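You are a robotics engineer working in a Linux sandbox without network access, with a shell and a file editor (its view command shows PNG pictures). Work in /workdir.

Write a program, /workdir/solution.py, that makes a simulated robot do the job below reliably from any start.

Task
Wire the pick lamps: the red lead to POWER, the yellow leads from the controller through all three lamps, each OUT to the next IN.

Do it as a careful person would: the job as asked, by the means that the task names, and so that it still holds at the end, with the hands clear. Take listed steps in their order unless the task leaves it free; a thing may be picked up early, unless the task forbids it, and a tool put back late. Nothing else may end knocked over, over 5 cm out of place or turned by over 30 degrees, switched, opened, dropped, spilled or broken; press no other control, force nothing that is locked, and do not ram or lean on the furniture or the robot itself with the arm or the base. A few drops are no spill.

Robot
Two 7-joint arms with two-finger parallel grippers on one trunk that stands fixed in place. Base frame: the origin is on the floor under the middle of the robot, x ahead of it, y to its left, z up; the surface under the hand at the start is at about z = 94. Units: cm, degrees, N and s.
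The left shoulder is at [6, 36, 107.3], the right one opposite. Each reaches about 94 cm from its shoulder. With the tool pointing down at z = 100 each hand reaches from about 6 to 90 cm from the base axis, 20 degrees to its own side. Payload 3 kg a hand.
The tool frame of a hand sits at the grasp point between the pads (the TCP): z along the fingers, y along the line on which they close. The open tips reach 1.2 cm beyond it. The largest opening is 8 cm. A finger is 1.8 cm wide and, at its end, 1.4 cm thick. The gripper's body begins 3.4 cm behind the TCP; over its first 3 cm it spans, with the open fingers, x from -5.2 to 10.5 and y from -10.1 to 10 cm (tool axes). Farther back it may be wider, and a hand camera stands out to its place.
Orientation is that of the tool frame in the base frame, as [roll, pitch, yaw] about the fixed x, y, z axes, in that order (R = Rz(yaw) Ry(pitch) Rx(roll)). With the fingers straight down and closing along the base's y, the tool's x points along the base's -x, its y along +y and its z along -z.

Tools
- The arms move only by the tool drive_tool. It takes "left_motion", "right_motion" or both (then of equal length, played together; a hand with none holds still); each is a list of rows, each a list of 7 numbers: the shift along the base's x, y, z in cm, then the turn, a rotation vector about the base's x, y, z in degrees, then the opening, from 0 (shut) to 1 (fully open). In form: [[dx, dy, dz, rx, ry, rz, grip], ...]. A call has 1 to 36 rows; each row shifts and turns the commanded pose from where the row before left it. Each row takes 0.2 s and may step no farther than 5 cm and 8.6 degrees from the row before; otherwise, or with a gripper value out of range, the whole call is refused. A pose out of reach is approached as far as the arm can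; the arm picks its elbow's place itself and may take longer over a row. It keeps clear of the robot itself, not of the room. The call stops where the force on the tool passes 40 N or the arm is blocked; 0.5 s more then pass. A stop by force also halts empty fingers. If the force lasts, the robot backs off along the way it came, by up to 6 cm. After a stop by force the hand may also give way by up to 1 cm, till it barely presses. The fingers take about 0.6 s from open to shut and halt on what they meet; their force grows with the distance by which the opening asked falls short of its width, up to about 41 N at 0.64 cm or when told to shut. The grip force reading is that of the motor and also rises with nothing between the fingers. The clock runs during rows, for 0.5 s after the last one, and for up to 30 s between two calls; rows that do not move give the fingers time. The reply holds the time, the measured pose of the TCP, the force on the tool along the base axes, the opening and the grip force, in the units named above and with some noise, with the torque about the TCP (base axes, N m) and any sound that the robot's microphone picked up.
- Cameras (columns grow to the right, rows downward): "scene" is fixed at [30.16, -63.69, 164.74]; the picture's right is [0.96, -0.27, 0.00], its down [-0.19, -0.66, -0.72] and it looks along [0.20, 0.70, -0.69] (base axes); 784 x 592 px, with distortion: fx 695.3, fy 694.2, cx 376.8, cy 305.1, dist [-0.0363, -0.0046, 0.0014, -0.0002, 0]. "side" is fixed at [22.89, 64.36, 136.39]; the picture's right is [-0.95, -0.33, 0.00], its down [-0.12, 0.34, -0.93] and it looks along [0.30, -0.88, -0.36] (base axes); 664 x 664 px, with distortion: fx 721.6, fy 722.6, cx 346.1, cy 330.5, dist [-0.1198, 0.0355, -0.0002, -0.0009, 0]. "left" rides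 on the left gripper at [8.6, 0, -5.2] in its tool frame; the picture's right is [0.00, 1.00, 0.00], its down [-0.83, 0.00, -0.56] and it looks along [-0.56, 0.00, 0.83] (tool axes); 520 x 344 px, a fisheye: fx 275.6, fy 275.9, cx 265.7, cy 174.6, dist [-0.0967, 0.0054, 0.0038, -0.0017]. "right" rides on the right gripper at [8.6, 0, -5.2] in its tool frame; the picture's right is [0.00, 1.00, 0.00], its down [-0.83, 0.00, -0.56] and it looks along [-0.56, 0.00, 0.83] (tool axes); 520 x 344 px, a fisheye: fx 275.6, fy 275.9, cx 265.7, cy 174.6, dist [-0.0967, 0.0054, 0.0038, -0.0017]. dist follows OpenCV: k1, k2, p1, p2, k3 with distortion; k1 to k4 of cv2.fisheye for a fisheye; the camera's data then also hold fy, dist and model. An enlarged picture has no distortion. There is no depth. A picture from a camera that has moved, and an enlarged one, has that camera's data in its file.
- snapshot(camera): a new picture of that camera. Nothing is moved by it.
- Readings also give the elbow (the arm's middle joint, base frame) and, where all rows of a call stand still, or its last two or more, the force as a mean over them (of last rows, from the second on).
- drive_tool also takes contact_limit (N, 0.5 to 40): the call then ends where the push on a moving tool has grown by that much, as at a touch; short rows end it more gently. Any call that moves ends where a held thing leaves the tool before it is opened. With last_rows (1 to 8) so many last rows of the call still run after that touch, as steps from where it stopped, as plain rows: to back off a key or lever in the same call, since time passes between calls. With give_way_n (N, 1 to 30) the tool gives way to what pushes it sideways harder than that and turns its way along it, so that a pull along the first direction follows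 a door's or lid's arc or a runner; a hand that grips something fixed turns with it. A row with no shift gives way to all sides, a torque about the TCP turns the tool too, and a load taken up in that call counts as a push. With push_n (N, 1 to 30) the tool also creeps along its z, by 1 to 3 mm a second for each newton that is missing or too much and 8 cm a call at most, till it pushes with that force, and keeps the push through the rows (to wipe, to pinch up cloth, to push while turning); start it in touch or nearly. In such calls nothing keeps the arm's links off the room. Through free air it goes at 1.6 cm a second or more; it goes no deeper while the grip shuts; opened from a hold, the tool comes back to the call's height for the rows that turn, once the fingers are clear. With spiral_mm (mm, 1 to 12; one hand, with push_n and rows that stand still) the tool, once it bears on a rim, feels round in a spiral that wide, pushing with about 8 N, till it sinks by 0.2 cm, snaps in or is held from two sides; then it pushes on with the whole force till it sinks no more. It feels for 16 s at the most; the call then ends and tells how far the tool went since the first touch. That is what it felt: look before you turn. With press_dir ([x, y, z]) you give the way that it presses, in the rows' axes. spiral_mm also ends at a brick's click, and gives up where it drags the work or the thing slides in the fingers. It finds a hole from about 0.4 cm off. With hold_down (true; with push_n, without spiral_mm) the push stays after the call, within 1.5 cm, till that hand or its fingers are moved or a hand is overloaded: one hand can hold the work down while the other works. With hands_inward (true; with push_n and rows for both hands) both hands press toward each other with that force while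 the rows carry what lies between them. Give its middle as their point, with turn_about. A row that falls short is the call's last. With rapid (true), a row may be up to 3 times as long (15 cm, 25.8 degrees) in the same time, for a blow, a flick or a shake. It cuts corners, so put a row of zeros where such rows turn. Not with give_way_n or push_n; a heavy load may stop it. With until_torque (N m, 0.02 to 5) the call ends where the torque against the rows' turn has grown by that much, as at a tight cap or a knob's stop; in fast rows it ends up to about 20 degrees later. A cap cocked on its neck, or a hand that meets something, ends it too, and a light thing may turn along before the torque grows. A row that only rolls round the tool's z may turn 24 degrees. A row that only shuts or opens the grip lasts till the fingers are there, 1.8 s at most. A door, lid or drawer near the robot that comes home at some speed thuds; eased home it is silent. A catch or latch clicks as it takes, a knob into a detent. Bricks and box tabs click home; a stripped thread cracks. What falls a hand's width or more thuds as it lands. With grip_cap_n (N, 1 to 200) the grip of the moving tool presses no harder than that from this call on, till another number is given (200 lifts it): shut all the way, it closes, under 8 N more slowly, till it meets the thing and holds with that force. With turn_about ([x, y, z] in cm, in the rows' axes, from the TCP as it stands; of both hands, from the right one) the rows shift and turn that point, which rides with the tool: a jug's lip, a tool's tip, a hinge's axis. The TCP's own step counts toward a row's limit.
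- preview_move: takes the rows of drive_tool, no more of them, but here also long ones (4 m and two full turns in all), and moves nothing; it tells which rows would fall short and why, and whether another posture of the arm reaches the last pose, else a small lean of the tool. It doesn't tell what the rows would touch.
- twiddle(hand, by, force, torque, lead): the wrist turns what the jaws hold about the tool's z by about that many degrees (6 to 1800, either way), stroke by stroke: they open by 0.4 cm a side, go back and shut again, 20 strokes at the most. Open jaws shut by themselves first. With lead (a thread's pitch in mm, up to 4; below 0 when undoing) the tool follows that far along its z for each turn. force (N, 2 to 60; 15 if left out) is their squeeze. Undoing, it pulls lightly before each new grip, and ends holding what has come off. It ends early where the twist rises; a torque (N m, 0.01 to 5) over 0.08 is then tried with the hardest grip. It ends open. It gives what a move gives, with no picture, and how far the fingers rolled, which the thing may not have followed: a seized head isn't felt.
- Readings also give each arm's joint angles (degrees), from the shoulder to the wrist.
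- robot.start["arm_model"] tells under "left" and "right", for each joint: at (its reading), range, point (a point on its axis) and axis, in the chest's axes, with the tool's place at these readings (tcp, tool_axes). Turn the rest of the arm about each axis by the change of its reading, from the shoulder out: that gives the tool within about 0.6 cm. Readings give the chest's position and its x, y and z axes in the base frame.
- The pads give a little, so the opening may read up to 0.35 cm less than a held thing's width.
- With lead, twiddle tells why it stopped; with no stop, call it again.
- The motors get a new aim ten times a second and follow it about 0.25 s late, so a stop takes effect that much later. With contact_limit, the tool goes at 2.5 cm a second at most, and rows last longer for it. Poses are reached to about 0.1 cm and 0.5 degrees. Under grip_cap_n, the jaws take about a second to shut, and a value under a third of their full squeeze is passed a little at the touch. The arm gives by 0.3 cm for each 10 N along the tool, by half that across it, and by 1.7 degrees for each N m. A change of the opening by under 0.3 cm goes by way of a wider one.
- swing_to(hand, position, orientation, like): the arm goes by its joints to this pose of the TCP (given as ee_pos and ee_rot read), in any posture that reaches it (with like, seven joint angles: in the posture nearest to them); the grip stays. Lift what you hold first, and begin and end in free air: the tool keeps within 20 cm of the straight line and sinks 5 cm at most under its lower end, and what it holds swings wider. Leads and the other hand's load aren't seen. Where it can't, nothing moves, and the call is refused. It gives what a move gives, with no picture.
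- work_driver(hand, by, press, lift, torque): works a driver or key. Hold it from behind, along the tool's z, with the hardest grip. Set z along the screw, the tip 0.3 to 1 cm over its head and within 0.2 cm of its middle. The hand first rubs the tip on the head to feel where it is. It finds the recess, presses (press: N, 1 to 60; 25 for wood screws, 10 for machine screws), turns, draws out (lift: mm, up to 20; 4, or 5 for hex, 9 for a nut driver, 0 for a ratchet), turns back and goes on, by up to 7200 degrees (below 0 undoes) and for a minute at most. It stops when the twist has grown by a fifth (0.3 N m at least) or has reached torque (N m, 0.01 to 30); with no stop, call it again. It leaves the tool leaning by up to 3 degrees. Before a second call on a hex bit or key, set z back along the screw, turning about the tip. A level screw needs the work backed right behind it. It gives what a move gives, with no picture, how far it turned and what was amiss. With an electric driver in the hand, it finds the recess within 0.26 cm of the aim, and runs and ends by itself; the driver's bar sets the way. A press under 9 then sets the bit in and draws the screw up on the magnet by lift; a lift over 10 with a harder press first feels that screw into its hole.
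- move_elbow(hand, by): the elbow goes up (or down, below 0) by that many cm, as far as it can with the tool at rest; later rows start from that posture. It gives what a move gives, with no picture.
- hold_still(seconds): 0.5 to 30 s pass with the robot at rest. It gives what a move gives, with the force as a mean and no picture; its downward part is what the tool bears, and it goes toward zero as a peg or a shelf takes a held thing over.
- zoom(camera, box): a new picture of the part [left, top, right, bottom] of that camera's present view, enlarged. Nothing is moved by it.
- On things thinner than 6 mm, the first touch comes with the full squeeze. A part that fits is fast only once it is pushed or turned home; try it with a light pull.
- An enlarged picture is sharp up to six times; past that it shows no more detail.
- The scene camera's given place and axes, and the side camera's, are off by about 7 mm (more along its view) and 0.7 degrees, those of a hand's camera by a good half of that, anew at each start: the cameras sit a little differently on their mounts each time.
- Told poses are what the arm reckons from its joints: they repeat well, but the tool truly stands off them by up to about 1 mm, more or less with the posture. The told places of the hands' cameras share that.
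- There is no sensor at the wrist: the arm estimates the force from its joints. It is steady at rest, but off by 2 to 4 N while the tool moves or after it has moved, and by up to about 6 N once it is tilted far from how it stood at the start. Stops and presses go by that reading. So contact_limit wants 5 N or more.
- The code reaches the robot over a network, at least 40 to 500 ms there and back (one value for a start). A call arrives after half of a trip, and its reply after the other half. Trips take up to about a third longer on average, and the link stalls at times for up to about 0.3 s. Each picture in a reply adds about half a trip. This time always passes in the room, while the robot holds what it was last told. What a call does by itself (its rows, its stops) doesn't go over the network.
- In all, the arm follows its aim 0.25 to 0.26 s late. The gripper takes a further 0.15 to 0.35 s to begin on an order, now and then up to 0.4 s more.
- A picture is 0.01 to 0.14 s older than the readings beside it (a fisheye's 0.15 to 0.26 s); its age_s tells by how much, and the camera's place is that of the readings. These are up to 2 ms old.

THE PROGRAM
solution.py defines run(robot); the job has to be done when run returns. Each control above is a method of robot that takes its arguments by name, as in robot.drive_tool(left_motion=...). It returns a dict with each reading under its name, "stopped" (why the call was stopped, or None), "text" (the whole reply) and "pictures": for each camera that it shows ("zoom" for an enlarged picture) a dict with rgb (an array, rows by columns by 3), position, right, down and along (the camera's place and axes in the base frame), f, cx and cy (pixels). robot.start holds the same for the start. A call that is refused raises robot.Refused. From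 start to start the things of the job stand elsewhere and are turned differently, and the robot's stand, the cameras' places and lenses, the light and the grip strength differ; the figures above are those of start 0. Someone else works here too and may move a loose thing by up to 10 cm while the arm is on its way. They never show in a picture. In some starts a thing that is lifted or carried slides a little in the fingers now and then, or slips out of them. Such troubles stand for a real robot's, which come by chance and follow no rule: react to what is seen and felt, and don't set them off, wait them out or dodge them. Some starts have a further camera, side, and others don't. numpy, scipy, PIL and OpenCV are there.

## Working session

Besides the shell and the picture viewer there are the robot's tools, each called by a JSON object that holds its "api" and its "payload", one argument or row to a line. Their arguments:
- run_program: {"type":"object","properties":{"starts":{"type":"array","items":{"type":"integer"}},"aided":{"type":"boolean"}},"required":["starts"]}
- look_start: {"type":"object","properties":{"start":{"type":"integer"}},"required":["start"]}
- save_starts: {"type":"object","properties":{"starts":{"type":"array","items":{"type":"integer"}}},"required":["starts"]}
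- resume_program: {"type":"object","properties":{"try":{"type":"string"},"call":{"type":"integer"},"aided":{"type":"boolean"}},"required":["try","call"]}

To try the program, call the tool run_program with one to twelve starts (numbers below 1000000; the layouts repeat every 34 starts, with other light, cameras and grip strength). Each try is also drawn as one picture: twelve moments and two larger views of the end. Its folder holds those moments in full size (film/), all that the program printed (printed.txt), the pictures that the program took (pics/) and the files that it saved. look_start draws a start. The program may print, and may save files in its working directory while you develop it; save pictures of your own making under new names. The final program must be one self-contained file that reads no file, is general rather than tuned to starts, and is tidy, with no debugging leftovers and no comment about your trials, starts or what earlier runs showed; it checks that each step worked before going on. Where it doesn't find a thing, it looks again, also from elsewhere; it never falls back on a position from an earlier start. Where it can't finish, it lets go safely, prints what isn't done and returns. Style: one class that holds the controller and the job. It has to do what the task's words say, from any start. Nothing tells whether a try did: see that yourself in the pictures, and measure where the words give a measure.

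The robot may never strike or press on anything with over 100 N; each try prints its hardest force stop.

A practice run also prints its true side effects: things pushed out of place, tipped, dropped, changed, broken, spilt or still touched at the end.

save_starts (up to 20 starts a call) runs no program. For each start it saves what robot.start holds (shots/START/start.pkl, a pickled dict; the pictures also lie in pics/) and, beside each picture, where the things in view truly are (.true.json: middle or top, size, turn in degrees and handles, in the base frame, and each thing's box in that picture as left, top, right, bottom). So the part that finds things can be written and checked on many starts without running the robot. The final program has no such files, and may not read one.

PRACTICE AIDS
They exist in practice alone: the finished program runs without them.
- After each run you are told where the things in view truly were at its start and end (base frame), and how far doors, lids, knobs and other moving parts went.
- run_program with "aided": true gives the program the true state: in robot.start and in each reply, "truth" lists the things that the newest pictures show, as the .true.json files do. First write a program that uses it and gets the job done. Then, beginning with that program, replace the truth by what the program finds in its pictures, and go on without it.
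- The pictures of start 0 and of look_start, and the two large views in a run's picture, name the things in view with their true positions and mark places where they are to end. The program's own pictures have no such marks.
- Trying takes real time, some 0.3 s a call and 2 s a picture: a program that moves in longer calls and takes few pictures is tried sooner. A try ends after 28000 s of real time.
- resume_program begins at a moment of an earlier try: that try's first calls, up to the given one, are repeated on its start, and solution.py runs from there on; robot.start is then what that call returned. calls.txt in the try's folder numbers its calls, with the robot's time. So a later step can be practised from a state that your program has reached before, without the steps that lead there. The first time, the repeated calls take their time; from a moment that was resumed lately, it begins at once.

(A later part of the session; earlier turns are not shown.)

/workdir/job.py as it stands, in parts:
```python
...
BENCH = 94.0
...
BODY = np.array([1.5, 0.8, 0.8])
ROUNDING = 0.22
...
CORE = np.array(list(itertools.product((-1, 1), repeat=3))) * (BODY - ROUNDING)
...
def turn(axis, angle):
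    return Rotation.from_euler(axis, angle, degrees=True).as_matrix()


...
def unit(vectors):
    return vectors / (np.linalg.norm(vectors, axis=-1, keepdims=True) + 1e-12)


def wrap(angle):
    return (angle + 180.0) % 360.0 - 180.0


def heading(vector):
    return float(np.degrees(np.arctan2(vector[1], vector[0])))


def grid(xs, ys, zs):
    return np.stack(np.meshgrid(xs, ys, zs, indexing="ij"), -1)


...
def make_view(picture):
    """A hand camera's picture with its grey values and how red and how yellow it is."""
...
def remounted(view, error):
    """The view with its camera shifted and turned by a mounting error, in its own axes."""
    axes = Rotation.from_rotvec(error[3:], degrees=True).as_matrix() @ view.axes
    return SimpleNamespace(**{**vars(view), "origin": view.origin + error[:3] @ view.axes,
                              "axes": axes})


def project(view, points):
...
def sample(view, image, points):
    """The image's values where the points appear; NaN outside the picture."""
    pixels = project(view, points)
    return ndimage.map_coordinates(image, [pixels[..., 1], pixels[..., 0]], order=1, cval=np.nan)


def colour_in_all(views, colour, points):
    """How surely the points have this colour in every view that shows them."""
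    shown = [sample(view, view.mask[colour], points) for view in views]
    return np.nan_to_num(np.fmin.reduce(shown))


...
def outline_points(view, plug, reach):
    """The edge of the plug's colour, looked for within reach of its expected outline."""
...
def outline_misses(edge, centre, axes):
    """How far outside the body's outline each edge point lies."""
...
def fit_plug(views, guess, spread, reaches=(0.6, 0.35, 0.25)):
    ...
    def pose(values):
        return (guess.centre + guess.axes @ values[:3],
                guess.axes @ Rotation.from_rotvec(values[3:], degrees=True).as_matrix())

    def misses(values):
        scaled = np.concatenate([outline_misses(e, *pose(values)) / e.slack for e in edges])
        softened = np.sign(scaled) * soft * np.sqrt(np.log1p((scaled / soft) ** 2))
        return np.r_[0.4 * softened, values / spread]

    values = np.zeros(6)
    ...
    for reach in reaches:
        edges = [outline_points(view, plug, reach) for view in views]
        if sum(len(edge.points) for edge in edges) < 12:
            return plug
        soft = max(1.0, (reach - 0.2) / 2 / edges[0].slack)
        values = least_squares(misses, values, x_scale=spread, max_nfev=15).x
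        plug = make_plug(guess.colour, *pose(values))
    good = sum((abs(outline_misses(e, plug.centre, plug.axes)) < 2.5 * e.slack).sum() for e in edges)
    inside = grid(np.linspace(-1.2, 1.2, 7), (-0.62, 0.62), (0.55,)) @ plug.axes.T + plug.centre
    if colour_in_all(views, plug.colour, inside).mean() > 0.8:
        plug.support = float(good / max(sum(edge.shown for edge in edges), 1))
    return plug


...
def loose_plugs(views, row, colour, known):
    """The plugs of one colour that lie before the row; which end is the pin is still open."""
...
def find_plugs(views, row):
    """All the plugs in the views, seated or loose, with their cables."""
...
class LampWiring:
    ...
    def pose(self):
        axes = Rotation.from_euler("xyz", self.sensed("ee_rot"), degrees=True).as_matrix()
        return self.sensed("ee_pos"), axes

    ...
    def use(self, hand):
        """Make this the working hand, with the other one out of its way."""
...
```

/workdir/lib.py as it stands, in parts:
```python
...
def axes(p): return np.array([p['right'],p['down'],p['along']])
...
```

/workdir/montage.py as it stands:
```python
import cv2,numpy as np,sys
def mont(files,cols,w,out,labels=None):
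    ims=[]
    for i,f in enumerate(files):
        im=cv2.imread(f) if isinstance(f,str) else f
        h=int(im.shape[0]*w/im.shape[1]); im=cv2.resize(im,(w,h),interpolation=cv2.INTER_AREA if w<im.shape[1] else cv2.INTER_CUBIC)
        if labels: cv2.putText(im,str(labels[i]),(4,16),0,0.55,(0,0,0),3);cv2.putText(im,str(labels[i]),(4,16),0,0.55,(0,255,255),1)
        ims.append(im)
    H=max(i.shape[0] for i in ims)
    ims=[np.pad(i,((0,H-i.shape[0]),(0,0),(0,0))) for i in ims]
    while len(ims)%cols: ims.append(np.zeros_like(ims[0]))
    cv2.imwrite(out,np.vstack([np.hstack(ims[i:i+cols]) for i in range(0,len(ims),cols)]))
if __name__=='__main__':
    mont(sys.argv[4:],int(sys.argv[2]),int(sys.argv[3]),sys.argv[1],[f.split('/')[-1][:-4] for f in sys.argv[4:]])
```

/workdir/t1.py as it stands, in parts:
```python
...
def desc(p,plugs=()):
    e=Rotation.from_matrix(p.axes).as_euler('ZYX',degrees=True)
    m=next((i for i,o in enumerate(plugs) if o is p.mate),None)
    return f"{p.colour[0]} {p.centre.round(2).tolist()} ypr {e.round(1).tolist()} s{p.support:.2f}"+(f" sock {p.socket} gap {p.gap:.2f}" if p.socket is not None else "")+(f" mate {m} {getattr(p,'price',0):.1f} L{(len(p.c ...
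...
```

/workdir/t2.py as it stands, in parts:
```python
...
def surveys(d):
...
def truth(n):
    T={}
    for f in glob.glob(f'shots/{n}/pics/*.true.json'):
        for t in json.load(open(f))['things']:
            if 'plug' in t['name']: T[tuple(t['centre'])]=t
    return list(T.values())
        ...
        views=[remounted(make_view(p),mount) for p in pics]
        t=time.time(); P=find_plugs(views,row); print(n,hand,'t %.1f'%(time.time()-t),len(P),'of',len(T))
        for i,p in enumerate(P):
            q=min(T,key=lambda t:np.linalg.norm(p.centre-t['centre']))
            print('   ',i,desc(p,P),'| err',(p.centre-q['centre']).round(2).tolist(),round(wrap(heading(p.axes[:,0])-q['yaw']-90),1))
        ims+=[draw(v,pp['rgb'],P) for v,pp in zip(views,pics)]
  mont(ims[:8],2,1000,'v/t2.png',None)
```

View /workdir/v/t2.png

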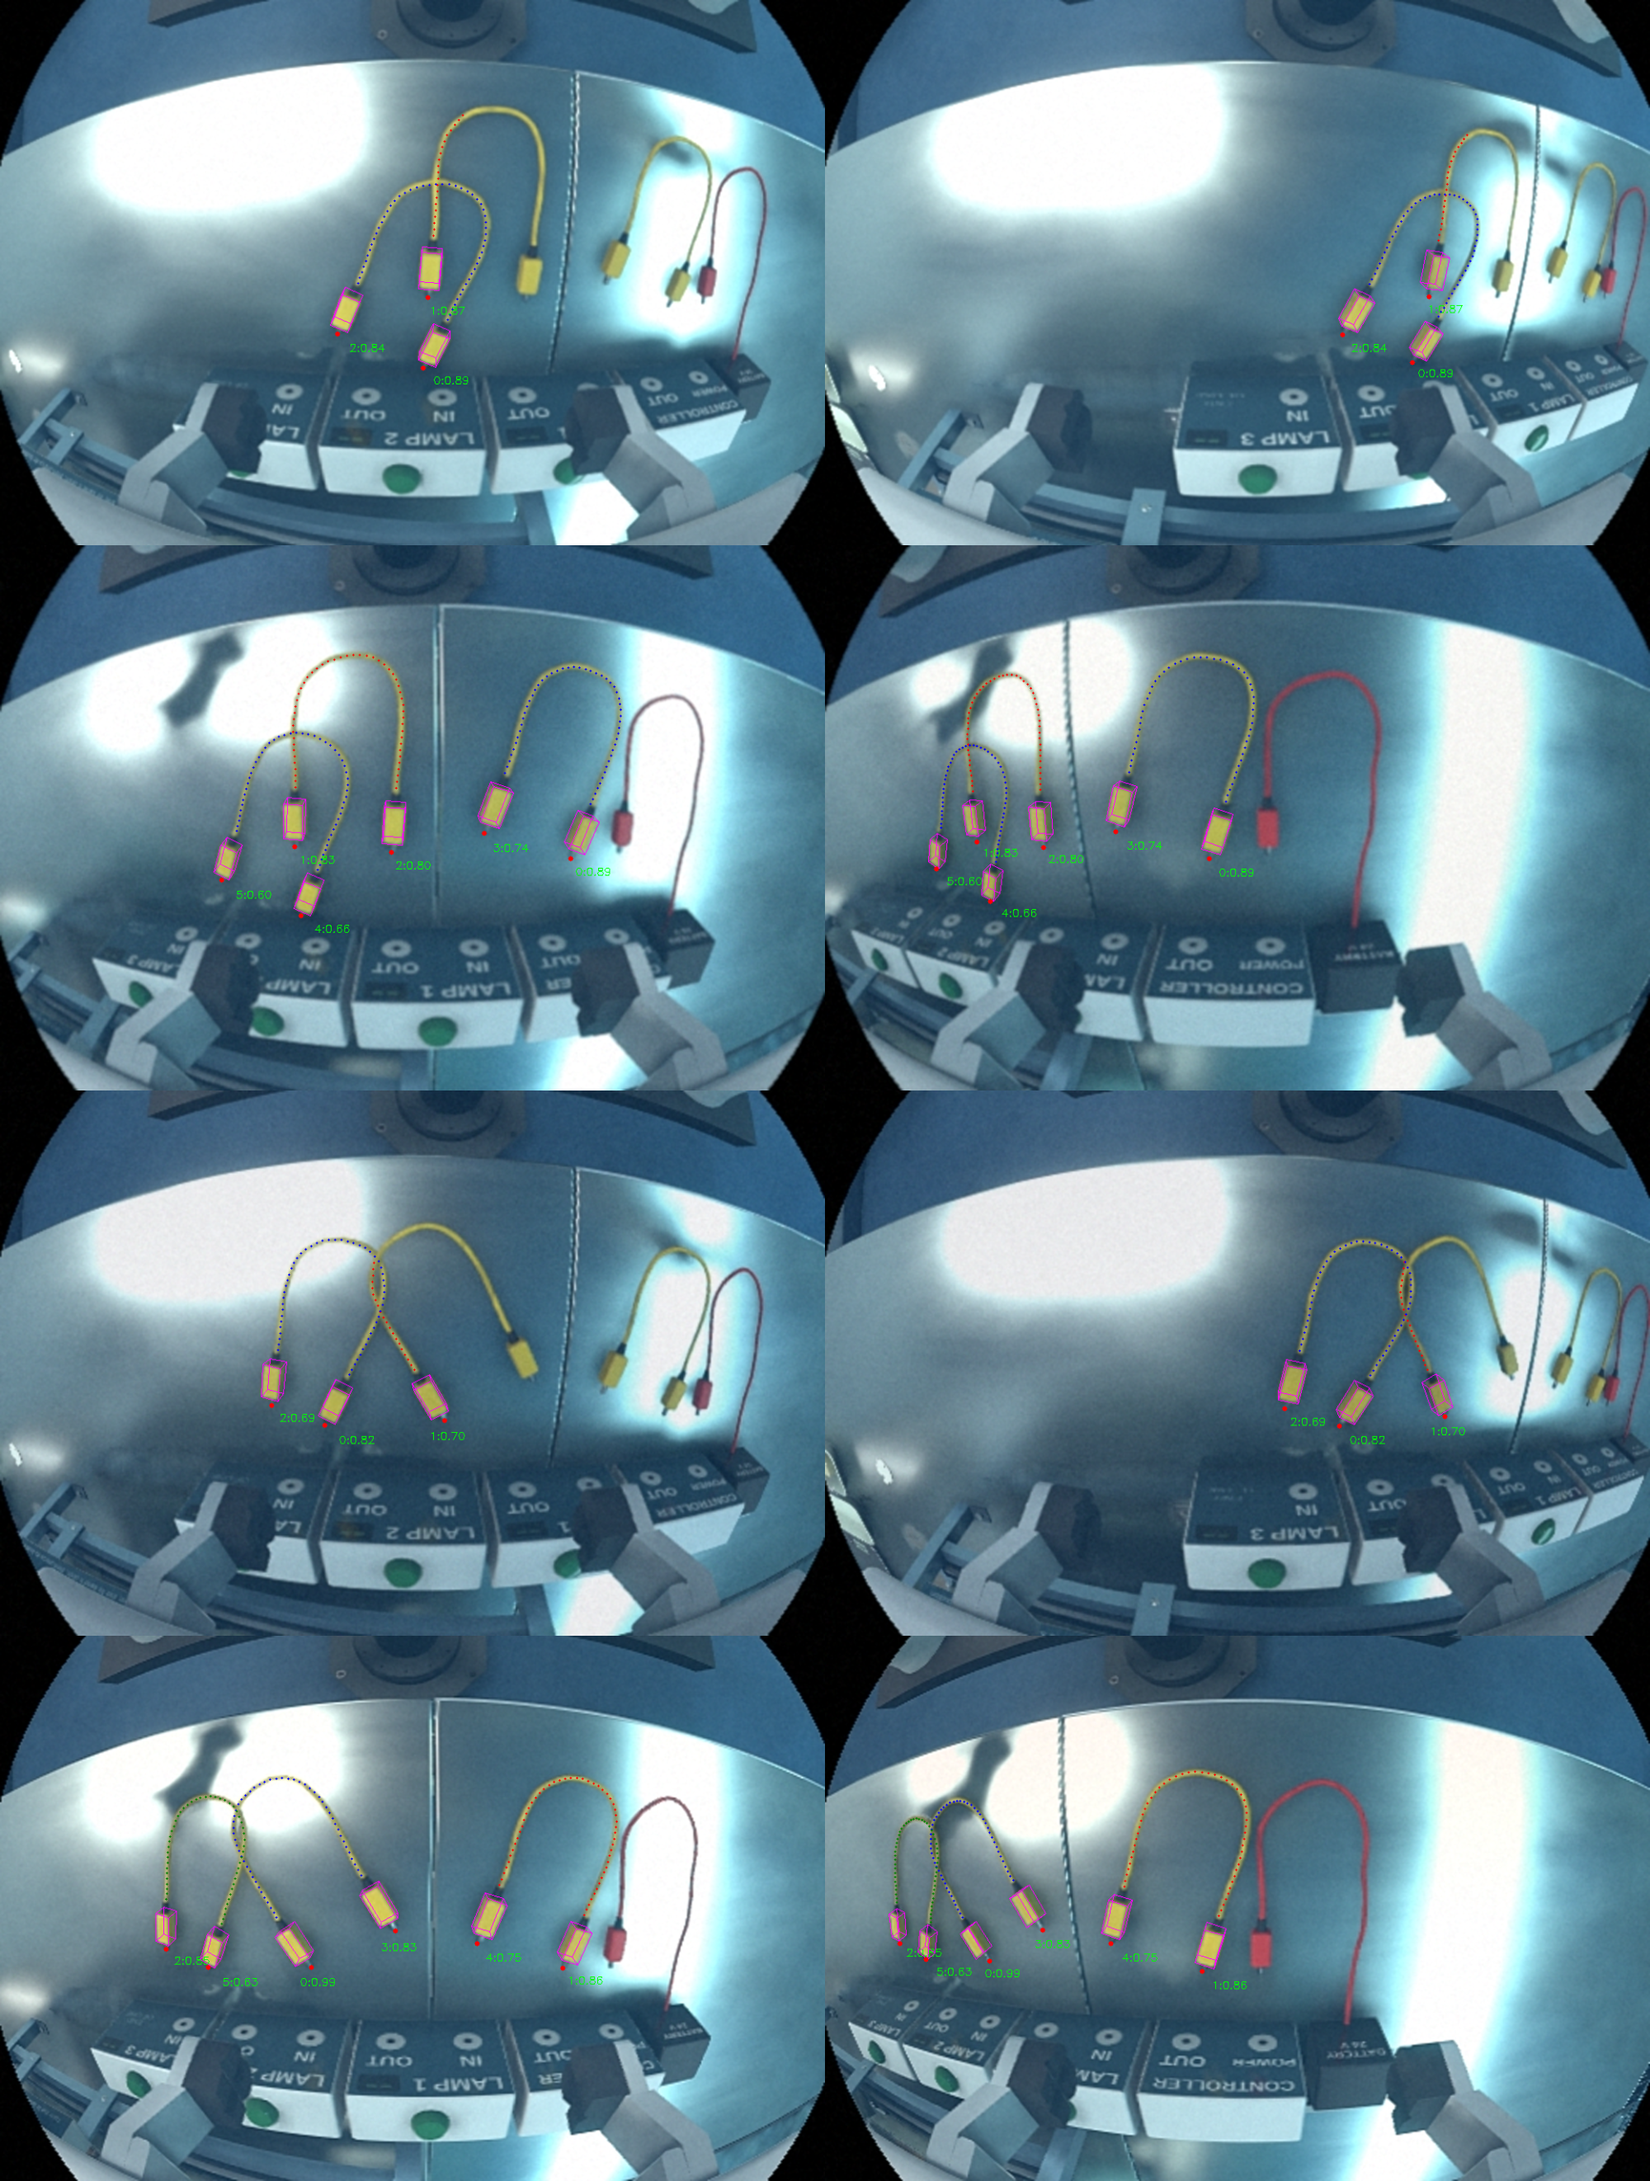

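```bash
cd /workdir && cat > t3.py <<'EOF'
from t2 import *
hand,row,mount,pics=surveys('runs/011_start2')[1]
views=[remounted(make_view(p),mount) for p in pics]
old=job.fit_plug
def spy(views,guess,*a,**k):
    p=old(views,guess,*a,**k); print('  guess',desc(guess),'->',desc(p)); return p
job.fit_plug=spy
job.loose_plugs(views,row,'red',[])
for v,p in zip(views,pics):
    u=project(v,np.array([49.8,21,95.6])).round().astype(int); print(p['rgb'][u[1],u[0]-8:u[0]+9].tolist(), v.mask['red'][u[1],u[0]-8:u[0]+9].round(1))
hand,row,mount,pics=surveys('runs/011_start2')[0]
views=[remounted(make_view(p),mount) for p in pics]
job.loose_plugs(views,row,'yellow',[])
EOF
python3 t3.py
```

```text
  guess r [50.25, 20.84, 94.8] ypr [0.0, 0.0, 0.0] s0.00 -> r [50.21, 20.8, 94.36] ypr [1.5, 0.2, 0.3] s0.00
[[99, 63, 82], [115, 70, 88], [139, 85, 101], [154, 94, 109], [160, 99, 115], [160, 98, 114], [162, 101, 119], [157, 100, 118], [153, 105, 120], [157, 123, 136], [188, 173, 182], [230, 229, 233], [255, 255, 255], [251, 253, 254], [249, 252, 251], [250, 252, 251], [253, 252, 250]] [0.3 0.6 0.9 1.  1.  1.  0.9 0.8 0.6 0.2 0.  0.  0.  0.  0.  0.  0. ]
[[134, 75, 88], [157, 74, 88], [165, 73, 87], [163, 68, 82], [163, 67, 82], [165, 73, 87], [163, 72, 87], [165, 75, 88], [165, 74, 87], [167, 75, 89], [159, 74, 90], [142, 77, 93], [113, 80, 96], [84, 87, 104], [64, 90, 110], [58, 95, 114], [55, 96, 115]] [1.  1.  1.  1.  1.  1.  1.  1.  1.  1.  1.  1.  0.2 0.  0.  0.  0. ]
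  guess y [55.97, -5.99, 94.8] ypr [-20.0, 0.0, 0.0] s0.00 -> y [55.91, -5.93, 94.58] ypr [-22.5, 0.5, 2.9] s0.89
  guess y [52.77, -13.39, 94.8] ypr [-20.0, 0.0, 0.0] s0.00 -> y [52.66, -13.3, 94.59] ypr [-23.2, 0.1, 1.4] s0.84
  guess y [48.97, -6.39, 94.8] ypr [0.0, 0.0, 0.0] s0.00 -> y [48.92, -6.37, 94.65] ypr [-3.9, -0.3, 1.7] s0.87
  guess y [47.77, 9.61, 94.8] ypr [0.0, 0.0, 0.0] s0.00 -> y [47.87, 9.58, 94.48] ypr [-18.3, -1.9, 3.0] s0.00
  guess y [49.37, 1.81, 94.8] ypr [0.0, 0.0, 0.0] s0.00 -> y [49.47, 1.78, 94.25] ypr [-3.8, 0.5, 2.0] s0.00
  guess y [49.97, 16.81, 95.5] ypr [0.0, 0.0, 0.0] s0.00 -> y [50.01, 16.64, 95.13] ypr [-19.5, 0.0, -0.6] s0.00
```

```bash
cd /workdir && python3 - <<'EOF'
s=open('job.py').read()
s=s.replace('''        scaled = np.concatenate([outline_misses(e, *pose(values)) / e.slack for e in edges])
        softened = np.sign(scaled) * soft * np.sqrt(np.log1p((scaled / soft) ** 2))
        return np.r_[0.4 * softened, values / spread]
''','''        centre, axes = pose(values)
        scaled = np.concatenate([outline_misses(e, centre, axes) / e.slack for e in edges])
        softened = np.sign(scaled) * soft * np.sqrt(np.log1p((scaled / soft) ** 2))
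        sunk = np.maximum(BENCH + ROUNDING - centre[2] - CORE @ axes[2], 0)
        return np.r_[0.4 * softened, values / spread, sunk / 0.08]
''')
s=s.replace('''    inside = grid(np.linspace(-1.2, 1.2, 7), (-0.62, 0.62), (0.55,)) @ plug.axes.T + plug.centre
    if colour_in_all(views, plug.colour, inside).mean() > 0.8:''','''    inside = grid(np.linspace(-1.1, 1.1, 7), (-0.45, 0.45), (0.3,)) @ plug.axes.T + plug.centre
    if colour_in_all(views, plug.colour, inside).mean() > 0.7:''')
open('job.py','w').write(s)
s=open('t2.py').read()
s=s.replace("print(n,hand,'t %.1f'%(time.time()-t),len(P),'of',len(T))","print(n,hand,'t %.1f'%(time.time()-t),len(P),'of',len(T),'paired',sum(p.mate is not None for p in P),'minsup %.2f'%min(p.support for p in P),'maxprice %.1f'%max(getattr(p,'price',0) for p in P),end=' ');E=[]")
s=s.replace("            print('   ',i,desc(p,P),'| err',(p.centre-q['centre']).round(2).tolist(),round(wrap(heading(p.axes[:,0])-q['yaw']-90),1))","            E.append([*(p.centre-q['centre']),wrap(heading(p.axes[:,0])-q['yaw']-90)])\n            if os.environ.get('V'): print('\\n   ',i,desc(p,P),'| err',np.round(E[-1],2).tolist(),end='')\n        print('worst',np.abs(E).max(0).round(2).tolist())")
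open('t2.py','w').write(s)
EOF
python3 t2.py 2 8 11 14 19 22 30 33 1 6 23 28
```

```text
2 right t 2.0 6 of 7 paired 4 minsup 0.50 maxprice 5.5 worst [0.19, 0.39, 0.35, 2.45]
2 left t 2.0 6 of 7 paired 6 minsup 0.55 maxprice 13.3 worst [0.29, 0.22, 0.11, 4.46]
8 right t 2.0 5 of 7 paired 4 minsup 0.63 maxprice 5.5 worst [0.14, 0.15, 0.19, 5.08]
8 left t 2.0 6 of 7 paired 6 minsup 0.57 maxprice 17.6 worst [0.11, 0.16, 0.01, 3.34]
11 right t 1.9 5 of 7 paired 4 minsup 0.59 maxprice 15.6 worst [0.57, 0.17, 0.17, 5.02]
11 left t 2.0 6 of 7 paired 2 minsup 0.56 maxprice 5.4 worst [0.13, 0.33, 0.37, 177.85]
14 right t 1.6 3 of 7 paired 2 minsup 0.76 maxprice 6.9 worst [0.03, 0.2, 0.02, 1.0]
14 left t 2.2 6 of 7 paired 4 minsup 0.62 maxprice 13.0 worst [0.44, 0.14, 0.3, 5.03]
19 right t 2.0 6 of 7 paired 4 minsup 0.58 maxprice 21.9 worst [0.67, 1.0, 1.01, 4.31]
19 left t 2.4 7 of 7 paired 6 minsup 0.72 maxprice 12.8 worst [0.13, 0.14, 0.08, 2.11]
22 right t 2.1 5 of 7 paired 2 minsup 0.69 maxprice 6.2 worst [0.15, 0.38, 0.35, 3.81]
22 left t 2.6 7 of 7 paired 6 minsup 0.55 maxprice 6.2 worst [0.25, 0.32, 0.11, 3.99]
30 right t 2.1 6 of 7 paired 4 minsup 0.63 maxprice 7.5 worst [0.09, 0.6, 0.44, 178.62]
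30 left t 2.3 7 of 7 paired 4 minsup 0.67 maxprice 6.6 worst [0.17, 0.06, 0.01, 4.93]
33 right t 1.6 3 of 7 paired 0 minsup 0.59 maxprice 0.0 worst [0.55, 0.16, 0.04, 0.8]
33 left t 2.5 7 of 7 paired 4 minsup 0.67 maxprice 14.9 worst [0.36, 0.2, 0.03, 3.37]
1 right t 1.8 4 of 7 paired 2 minsup 0.61 maxprice 8.1 worst [0.25, 0.26, 0.2, 4.25]
1 left t 2.5 7 of 7 paired 2 minsup 0.50 maxprice 7.1 worst [0.27, 0.28, 0.33, 3.66]
6 right t 1.9 6 of 7 paired 4 minsup 0.58 maxprice 9.3 worst [0.22, 0.19, 0.05, 8.99]
6 left t 2.0 6 of 7 paired 4 minsup 0.68 maxprice 7.1 worst [0.08, 0.17, 0.03, 1.69]
23 right t 2.1 6 of 7 paired 4 minsup 0.50 maxprice 10.3 worst [0.25, 0.92, 0.83, 6.59]
23 left t 2.1 6 of 7 paired 4 minsup 0.66 maxprice 13.4 worst [0.1, 0.34, 0.02, 4.92]
28 right t 2.0 6 of 7 paired 4 minsup 0.47 maxprice 8.1 worst [0.24, 0.55, 0.38, 5.44]
28 left t 2.5 7 of 7 paired 6 minsup 0.47 maxprice 8.3 worst [0.35, 0.52, 0.23, 14.16]
```

```bash
cd /workdir && sed -i "s/mont(ims\[:8\],2,1000,'v\/t2.png',None)/mont([i[40:560] for i in ims[:8]],2,800,'v\/t2.png',None)/" t2.py && V=1 python3 t2.py 11 33
```

```text
11 right t 2.1 5 of 7 paired 4 minsup 0.59 maxprice 15.6 
    0 y [55.49, -24.04, 94.97] ypr [13.1, -1.8, -1.7] s0.82 mate 2 5.4 L25.5 curl 176 | err [-0.01, -0.04, 0.17, 0.08]
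    1 y [66.03, -22.25, 94.86] ypr [15.7, 0.0, -1.4] s0.75 mate 4 15.6 L26.0 curl -171 | err [-0.07, -0.05, 0.06, -0.25]
    2 y [57.29, -31.81, 94.8] ypr [13.4, -0.3, 1.9] s0.72 mate 0 5.4 L25.5 curl -176 | err [-0.01, -0.01, -0.0, 0.35]
    3 y [62.19, -5.47, 94.96] ypr [2.0, 1.0, 2.1] s0.64 | err [-0.11, -0.17, 0.16, 5.02]
    4 y [64.37, -14.39, 94.82] ypr [16.4, -0.0, 3.2] s0.59 mate 1 15.6 L26.0 curl 171 | err [0.57, 0.11, 0.02, 0.36]worst [0.57, 0.17, 0.17, 5.02]
11 left t 2.0 6 of 7 paired 2 minsup 0.56 maxprice 5.4 
    0 r [61.87, 6.02, 94.82] ypr [0.5, -0.1, 2.8] s0.67 | err [0.07, 0.02, 0.02, 0.5]
    1 y [62.37, -5.31, 94.95] ypr [-4.6, 0.4, -3.6] s0.77 mate 2 5.4 L25.5 curl -179 | err [0.07, -0.01, 0.15, -1.6]
    2 y [62.86, 2.71, 94.84] ypr [-1.9, 0.2, 2.0] s0.76 mate 1 5.4 L25.5 curl 179 | err [0.06, 0.01, 0.04, 1.14]
    3 y [55.62, -23.71, 95.08] ypr [-164.9, 1.1, 0.1] s0.72 | err [0.12, 0.29, 0.28, -177.85]
    4 y [63.89, -14.39, 94.95] ypr [17.7, -1.3, -1.5] s0.67 | err [0.09, 0.11, 0.15, 1.73]
    5 y [65.97, -21.87, 95.17] ypr [16.3, -0.4, 0.4] s0.56 | err [-0.13, 0.33, 0.37, 0.34]worst [0.13, 0.33, 0.37, 177.85]
33 right t 1.6 3 of 7 paired 0 minsup 0.59 maxprice 0.0 
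    0 y [55.73, -9.49, 94.84] ypr [6.8, -1.4, -2.5] s0.77 | err [0.03, 0.01, 0.04, 0.8]
    1 y [66.63, -7.4, 94.79] ypr [13.2, 0.1, -0.7] s0.77 | err [0.03, 0.0, -0.01, -0.78]
    2 y [65.25, 0.56, 94.83] ypr [14.1, 0.1, 3.5] s0.59 | err [0.55, 0.16, 0.03, 0.09]worst [0.55, 0.16, 0.04, 0.8]
33 left t 2.4 7 of 7 paired 4 minsup 0.67 maxprice 14.9 
    0 r [59.89, 20.26, 94.83] ypr [5.3, -0.2, 1.2] s0.67 | err [0.09, -0.04, 0.03, 0.27]
    1 y [55.97, -9.59, 94.81] ypr [7.2, -1.2, -1.3] s0.85 mate 4 14.9 L25.0 curl -177 | err [0.27, -0.09, 0.01, 1.16]
    2 y [63.39, 16.17, 94.79] ypr [-7.4, 0.0, -0.2] s0.84 mate 6 5.2 L25.5 curl 180 | err [0.19, -0.13, -0.01, 0.58]
    3 y [64.84, 0.23, 94.8] ypr [11.5, 0.1, -3.2] s0.81 | err [0.14, -0.17, 0.0, -2.47]
    4 y [55.16, -1.7, 94.81] ypr [2.6, -0.4, -3.6] s0.81 mate 1 14.9 L25.0 curl 177 | err [0.36, -0.2, 0.01, -3.37]
    5 y [66.84, -7.5, 94.8] ypr [11.7, 0.2, -1.1] s0.79 | err [0.24, -0.1, -0.0, -2.3]
    6 y [62.36, 8.25, 94.79] ypr [-6.9, 0.2, 0.3] s0.73 mate 2 5.2 L25.5 curl -180 | err [0.16, -0.05, -0.01, 0.07]worst [0.36, 0.2, 0.03, 3.37]
```

View /workdir/v/t2.png

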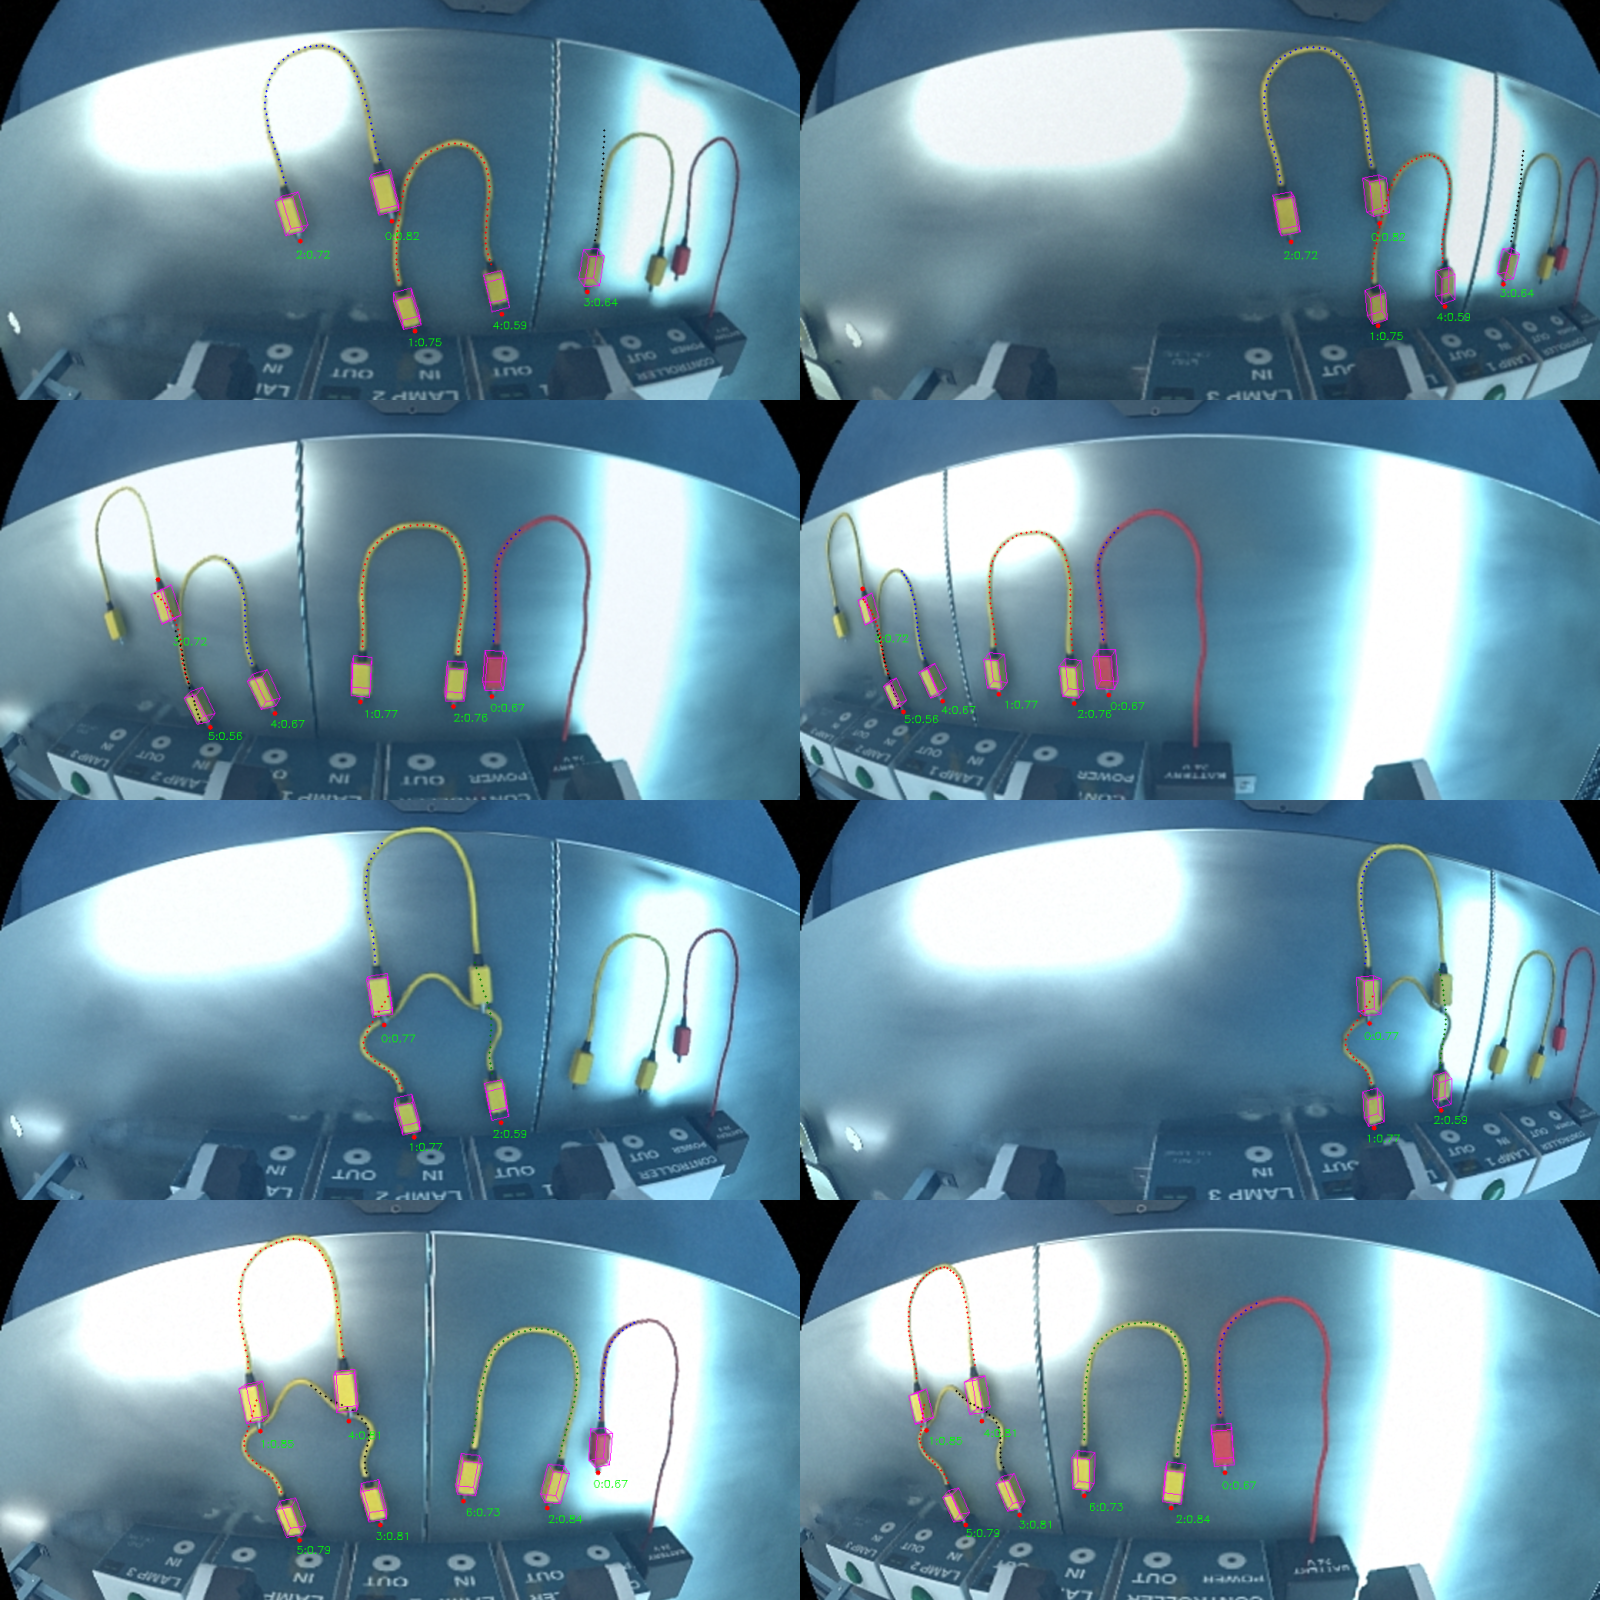

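```bash
cd /workdir && cat > t3.py <<'EOF'
from t2 import *
def crop(v,rgb,p,reach=0.25,half=None,size=360):
    c=project(v,p.centre); half=half or 3.2*v.focal[0]/np.linalg.norm(p.centre-v.origin); k=size/2/half
    M=np.array([[k,0,size/2-k*c[0]],[0,k,size/2-k*c[1]]]); im=cv2.warpAffine(np.ascontiguousarray(rgb[...,::-1]),M,(size,size),flags=cv2.INTER_CUBIC)
    P=lambda X:tuple(np.round(M[:,:2]@project(v,np.array(X))+M[:,2]).astype(int).tolist())
    C=p.centre+np.sign(CORE)*BODY@p.axes.T
    for i in range(8):
        for j in range(i):
            if bin(i^j).count('1')==1: cv2.line(im,P(C[i]),P(C[j]),(255,0,255),1)
    e=job.outline_points(v,p,reach)
    for q in e.points: cv2.circle(im,P(p.centre+q@e.frame.axes[:2]),2,(0,0,255),-1)
    return im
if __name__=='__main__':
  ims=[]
  for n,k in ((33,0),(11,0)):
    hand,row,mount,pics=surveys(f'runs/011_start{n}')[k]
    views=[remounted(make_view(p),mount) for p in pics]
    old=job.fit_plug
    def spy(views,guess,*a,**k):
        p=old(views,guess,*a,**k); print('  guess',desc(guess),'->',desc(p))
        if p.support<0.62: ims.extend(crop(v,q['rgb'],p) for v,q in zip(views,pics))
        return p
    job.fit_plug=spy
    job.loose_plugs(views,row,'yellow',[]); job.fit_plug=old
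  mont(ims[:12],4,360,'v/t3.png',None)
EOF
python3 t3.py
```

```text
  guess y [55.83, -9.48, 94.8] ypr [0.0, 0.0, 0.0] s0.00 -> y [55.73, -9.49, 94.84] ypr [6.8, -1.4, -2.5] s0.77
  guess y [67.03, -7.28, 94.8] ypr [20.0, 0.0, 0.0] s0.00 -> y [66.63, -7.4, 94.79] ypr [13.2, 0.1, -0.7] s0.77
  guess y [65.03, 0.52, 94.8] ypr [20.0, 0.0, 0.0] s0.00 -> y [65.25, 0.56, 94.83] ypr [14.1, 0.1, 3.5] s0.59
  guess y [63.43, 16.72, 94.8] ypr [0.0, 0.0, 0.0] s0.00 -> y [63.09, 16.08, 94.8] ypr [-6.7, -0.4, -0.5] s0.00
  guess y [62.23, 8.32, 94.8] ypr [0.0, 0.0, 0.0] s0.00 -> y [62.12, 8.37, 94.83] ypr [-3.1, -0.4, 2.2] s0.00
  guess y [54.83, -1.48, 94.8] ypr [0.0, 0.0, 0.0] s0.00 -> y [55.0, -1.51, 95.08] ypr [5.8, 0.4, 4.3] s0.00
  guess y [57.35, -31.88, 94.8] ypr [10.0, 0.0, 0.0] s0.00 -> y [57.29, -31.81, 94.8] ypr [13.4, -0.3, 1.9] s0.72
  guess y [55.75, -23.88, 94.8] ypr [20.0, 0.0, 0.0] s0.00 -> y [55.49, -24.04, 94.97] ypr [13.1, -1.8, -1.7] s0.82
  guess y [66.35, -22.08, 94.8] ypr [20.0, 0.0, 0.0] s0.00 -> y [66.03, -22.25, 94.86] ypr [15.7, 0.0, -1.4] s0.75
  guess y [62.15, -5.68, 95.5] ypr [0.0, 0.0, 0.0] s0.00 -> y [62.19, -5.47, 94.96] ypr [2.0, 1.0, 2.1] s0.64
  guess y [64.15, -14.28, 94.8] ypr [20.0, 0.0, 0.0] s0.00 -> y [64.37, -14.39, 94.82] ypr [16.4, -0.0, 3.2] s0.59
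  guess y [62.15, 1.72, 96.2] ypr [0.0, 0.0, 0.0] s0.00 -> y [62.2, 1.63, 95.81] ypr [-4.1, 0.9, -0.8] s0.00
```

View /workdir/v/t3.png

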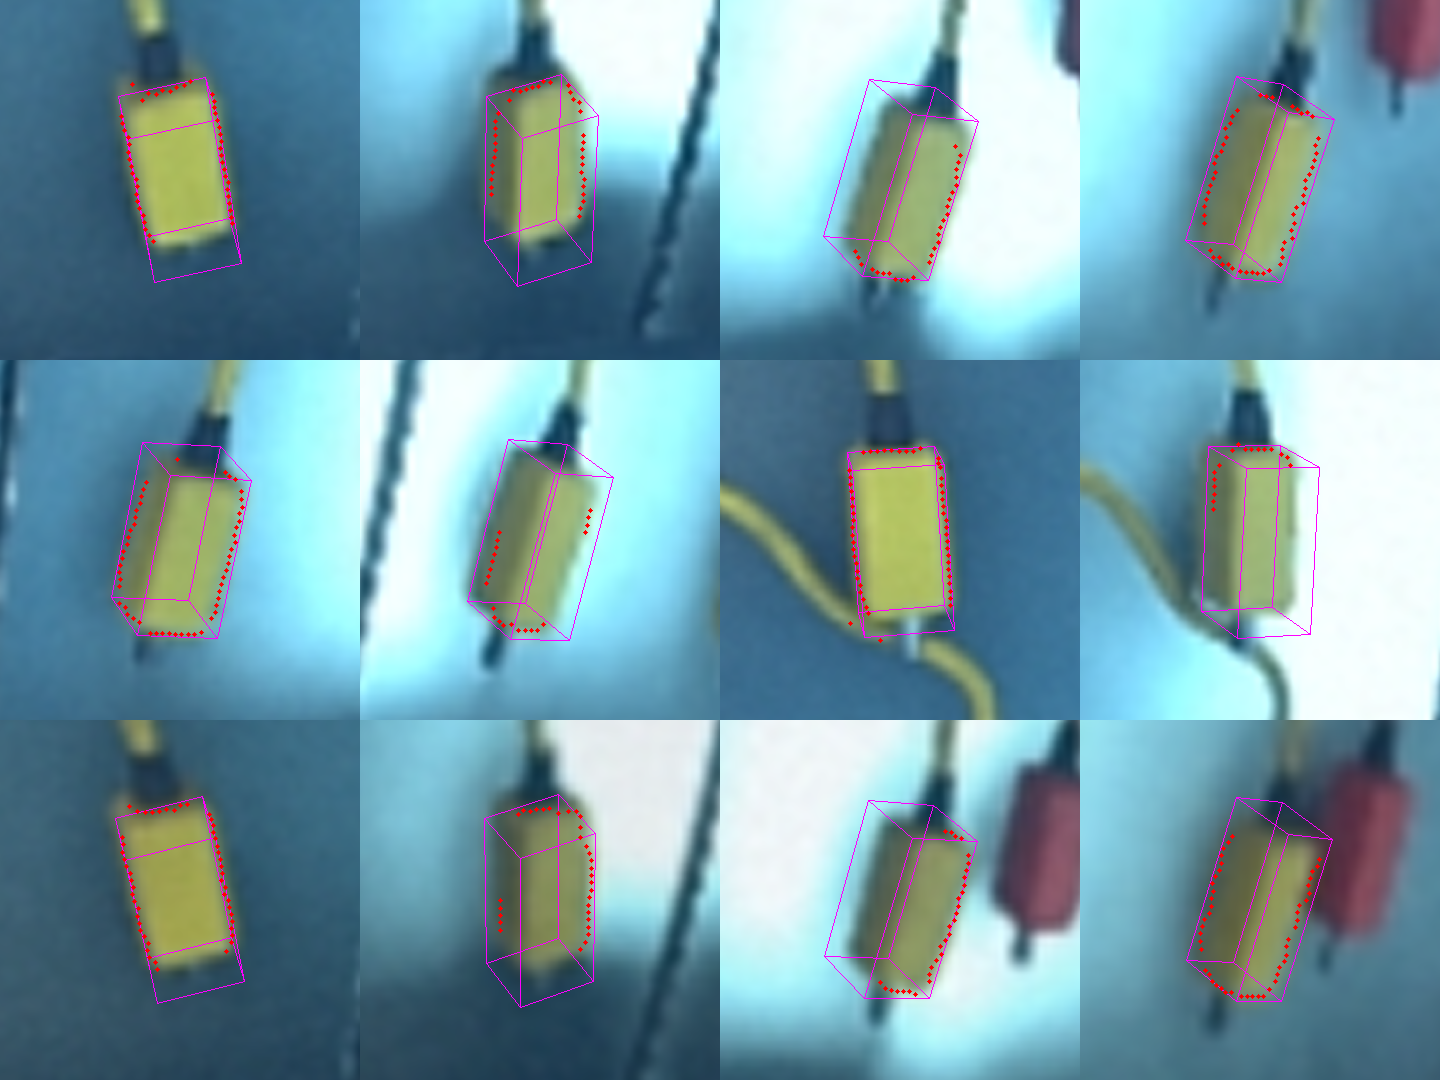

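```bash
cd /workdir && cat > t4.py <<'EOF'
from t2 import *
import matplotlib; matplotlib.use('Agg'); import matplotlib.pyplot as plt
S={k:[] for k in('ytop','yside','rtop','rside','bg','cab')}
rng=np.random.default_rng(0)
for n in (2,8,11,14,19,22,30,33,1,6,23,28):
    T=truth(n)
    for hand,row,mount,pics in surveys(f'runs/011_start{n}'):
        views=[remounted(make_view(p),mount) for p in pics]
        P=find_plugs(views,row)
        for v,p in zip(views,pics):
            rgb=cv2.GaussianBlur(p['rgb'].astype(np.float32),(0,0),.6)
            get=lambda X:np.stack([sample(v,rgb[...,c],np.atleast_2d(X)) for c in range(3)],-1)
            for t in T:
                c=np.array(t['centre']); A=turn('z',t['yaw']+90); k=t['name'][0]
                if abs(c[1]-v.origin[1])>32: continue
                S[k+'top'].append(get(c+[0,0,.8])[0])
                s=unit(v.origin-c)@A[:,1]
                if abs(s)>.35: S[k+'side'].append(get(c+np.sign(s)*.8*A[:,1])[0])
            for q in P:
                if q.mate is not None and q.price<8 and abs(q.centre[1]-v.origin[1])<25: S['cab']+=list(get(q.cable[12:-12:3]))
            m=cv2.dilate((np.maximum(v.mask['red'],v.mask['yellow'])>.6).astype(np.uint8),np.ones((9,9)))
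            X=np.c_[rng.uniform(row.sockets[0,0]-30,row.sockets[0,0]+2,400),v.origin[1]+rng.uniform(-32,32,400),np.full(400,94.)]
            S['bg']+=list(get(X[sample(v,m.astype(np.float32),X)==0]))
pickle.dump(S,open('v/colours.pkl','wb'))
fig,ax=plt.subplots(1,2,figsize=(15,7))
for k,c in zip(('bg','cab','ytop','yside','rtop','rside'),('gray','g','gold','olive','r','m')):
    r,g,b=np.array(S[k]).T+15
    ax[0].scatter(np.log(r/g),np.log(g/b),s=4,c=c,label=k); ax[1].scatter(g-15,np.log(r/b),s=4,c=c)
ax[0].legend(); ax[0].grid(); ax[1].grid(); ax[0].set_xlabel('log r/g'); ax[0].set_ylabel('log g/b'); ax[1].set_xlabel('g'); ax[1].set_ylabel('log r/b'); plt.tight_layout(); plt.savefig('v/t4.png',dpi=90)
EOF
python3 t4.py 2>&1 | tail -3
```

```text
    import matplotlib; matplotlib.use('Agg'); import matplotlib.pyplot as plt
    ^^^^^^^^^^^^^^^^^
ModuleNotFoundError: No module named 'matplotlib'
```

```bash
cd /workdir && python3 - <<'EOF'
s=open('t4.py').read()
s=s.replace("import matplotlib; matplotlib.use('Agg'); import matplotlib.pyplot as plt\n","")
s=s[:s.index('fig,ax')]
s+='''
im=np.full((600,1300,3),255,np.uint8)
for x in np.arange(-1,1.01,.25):
    cv2.line(im,(int(300+x*280),0),(int(300+x*280),600),(220,220,220) if x else (0,0,0)); cv2.line(im,(0,int(300-x*280)),(1300,int(300-x*280)),(220,220,220) if x else (0,0,0))
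for k,c in zip(('bg','cab','ytop','yside','rtop','rside'),((130,130,130),(0,160,0),(0,200,255),(255,0,0),(0,0,255),(255,0,255))):
    A=np.array(S[k]); A=A[~np.isnan(A).any(1)]; r,g,b=A.T+15
    for x,y,u,w in zip(np.log(r/g),np.log(g/b),g-15,np.log(r/b)):
        cv2.circle(im,(int(300+x*280),int(300-y*280)),1+(k!='bg'),c,-1); cv2.circle(im,(int(650+u*2.5),int(300-w*280)),1+(k!='bg'),c,-1)
cv2.imwrite('v/t4.png',im)
'''
open('t4.py','w').write(s)
EOF
python3 t4.py 2>&1 | tail -3
```

```text
(no output)
```

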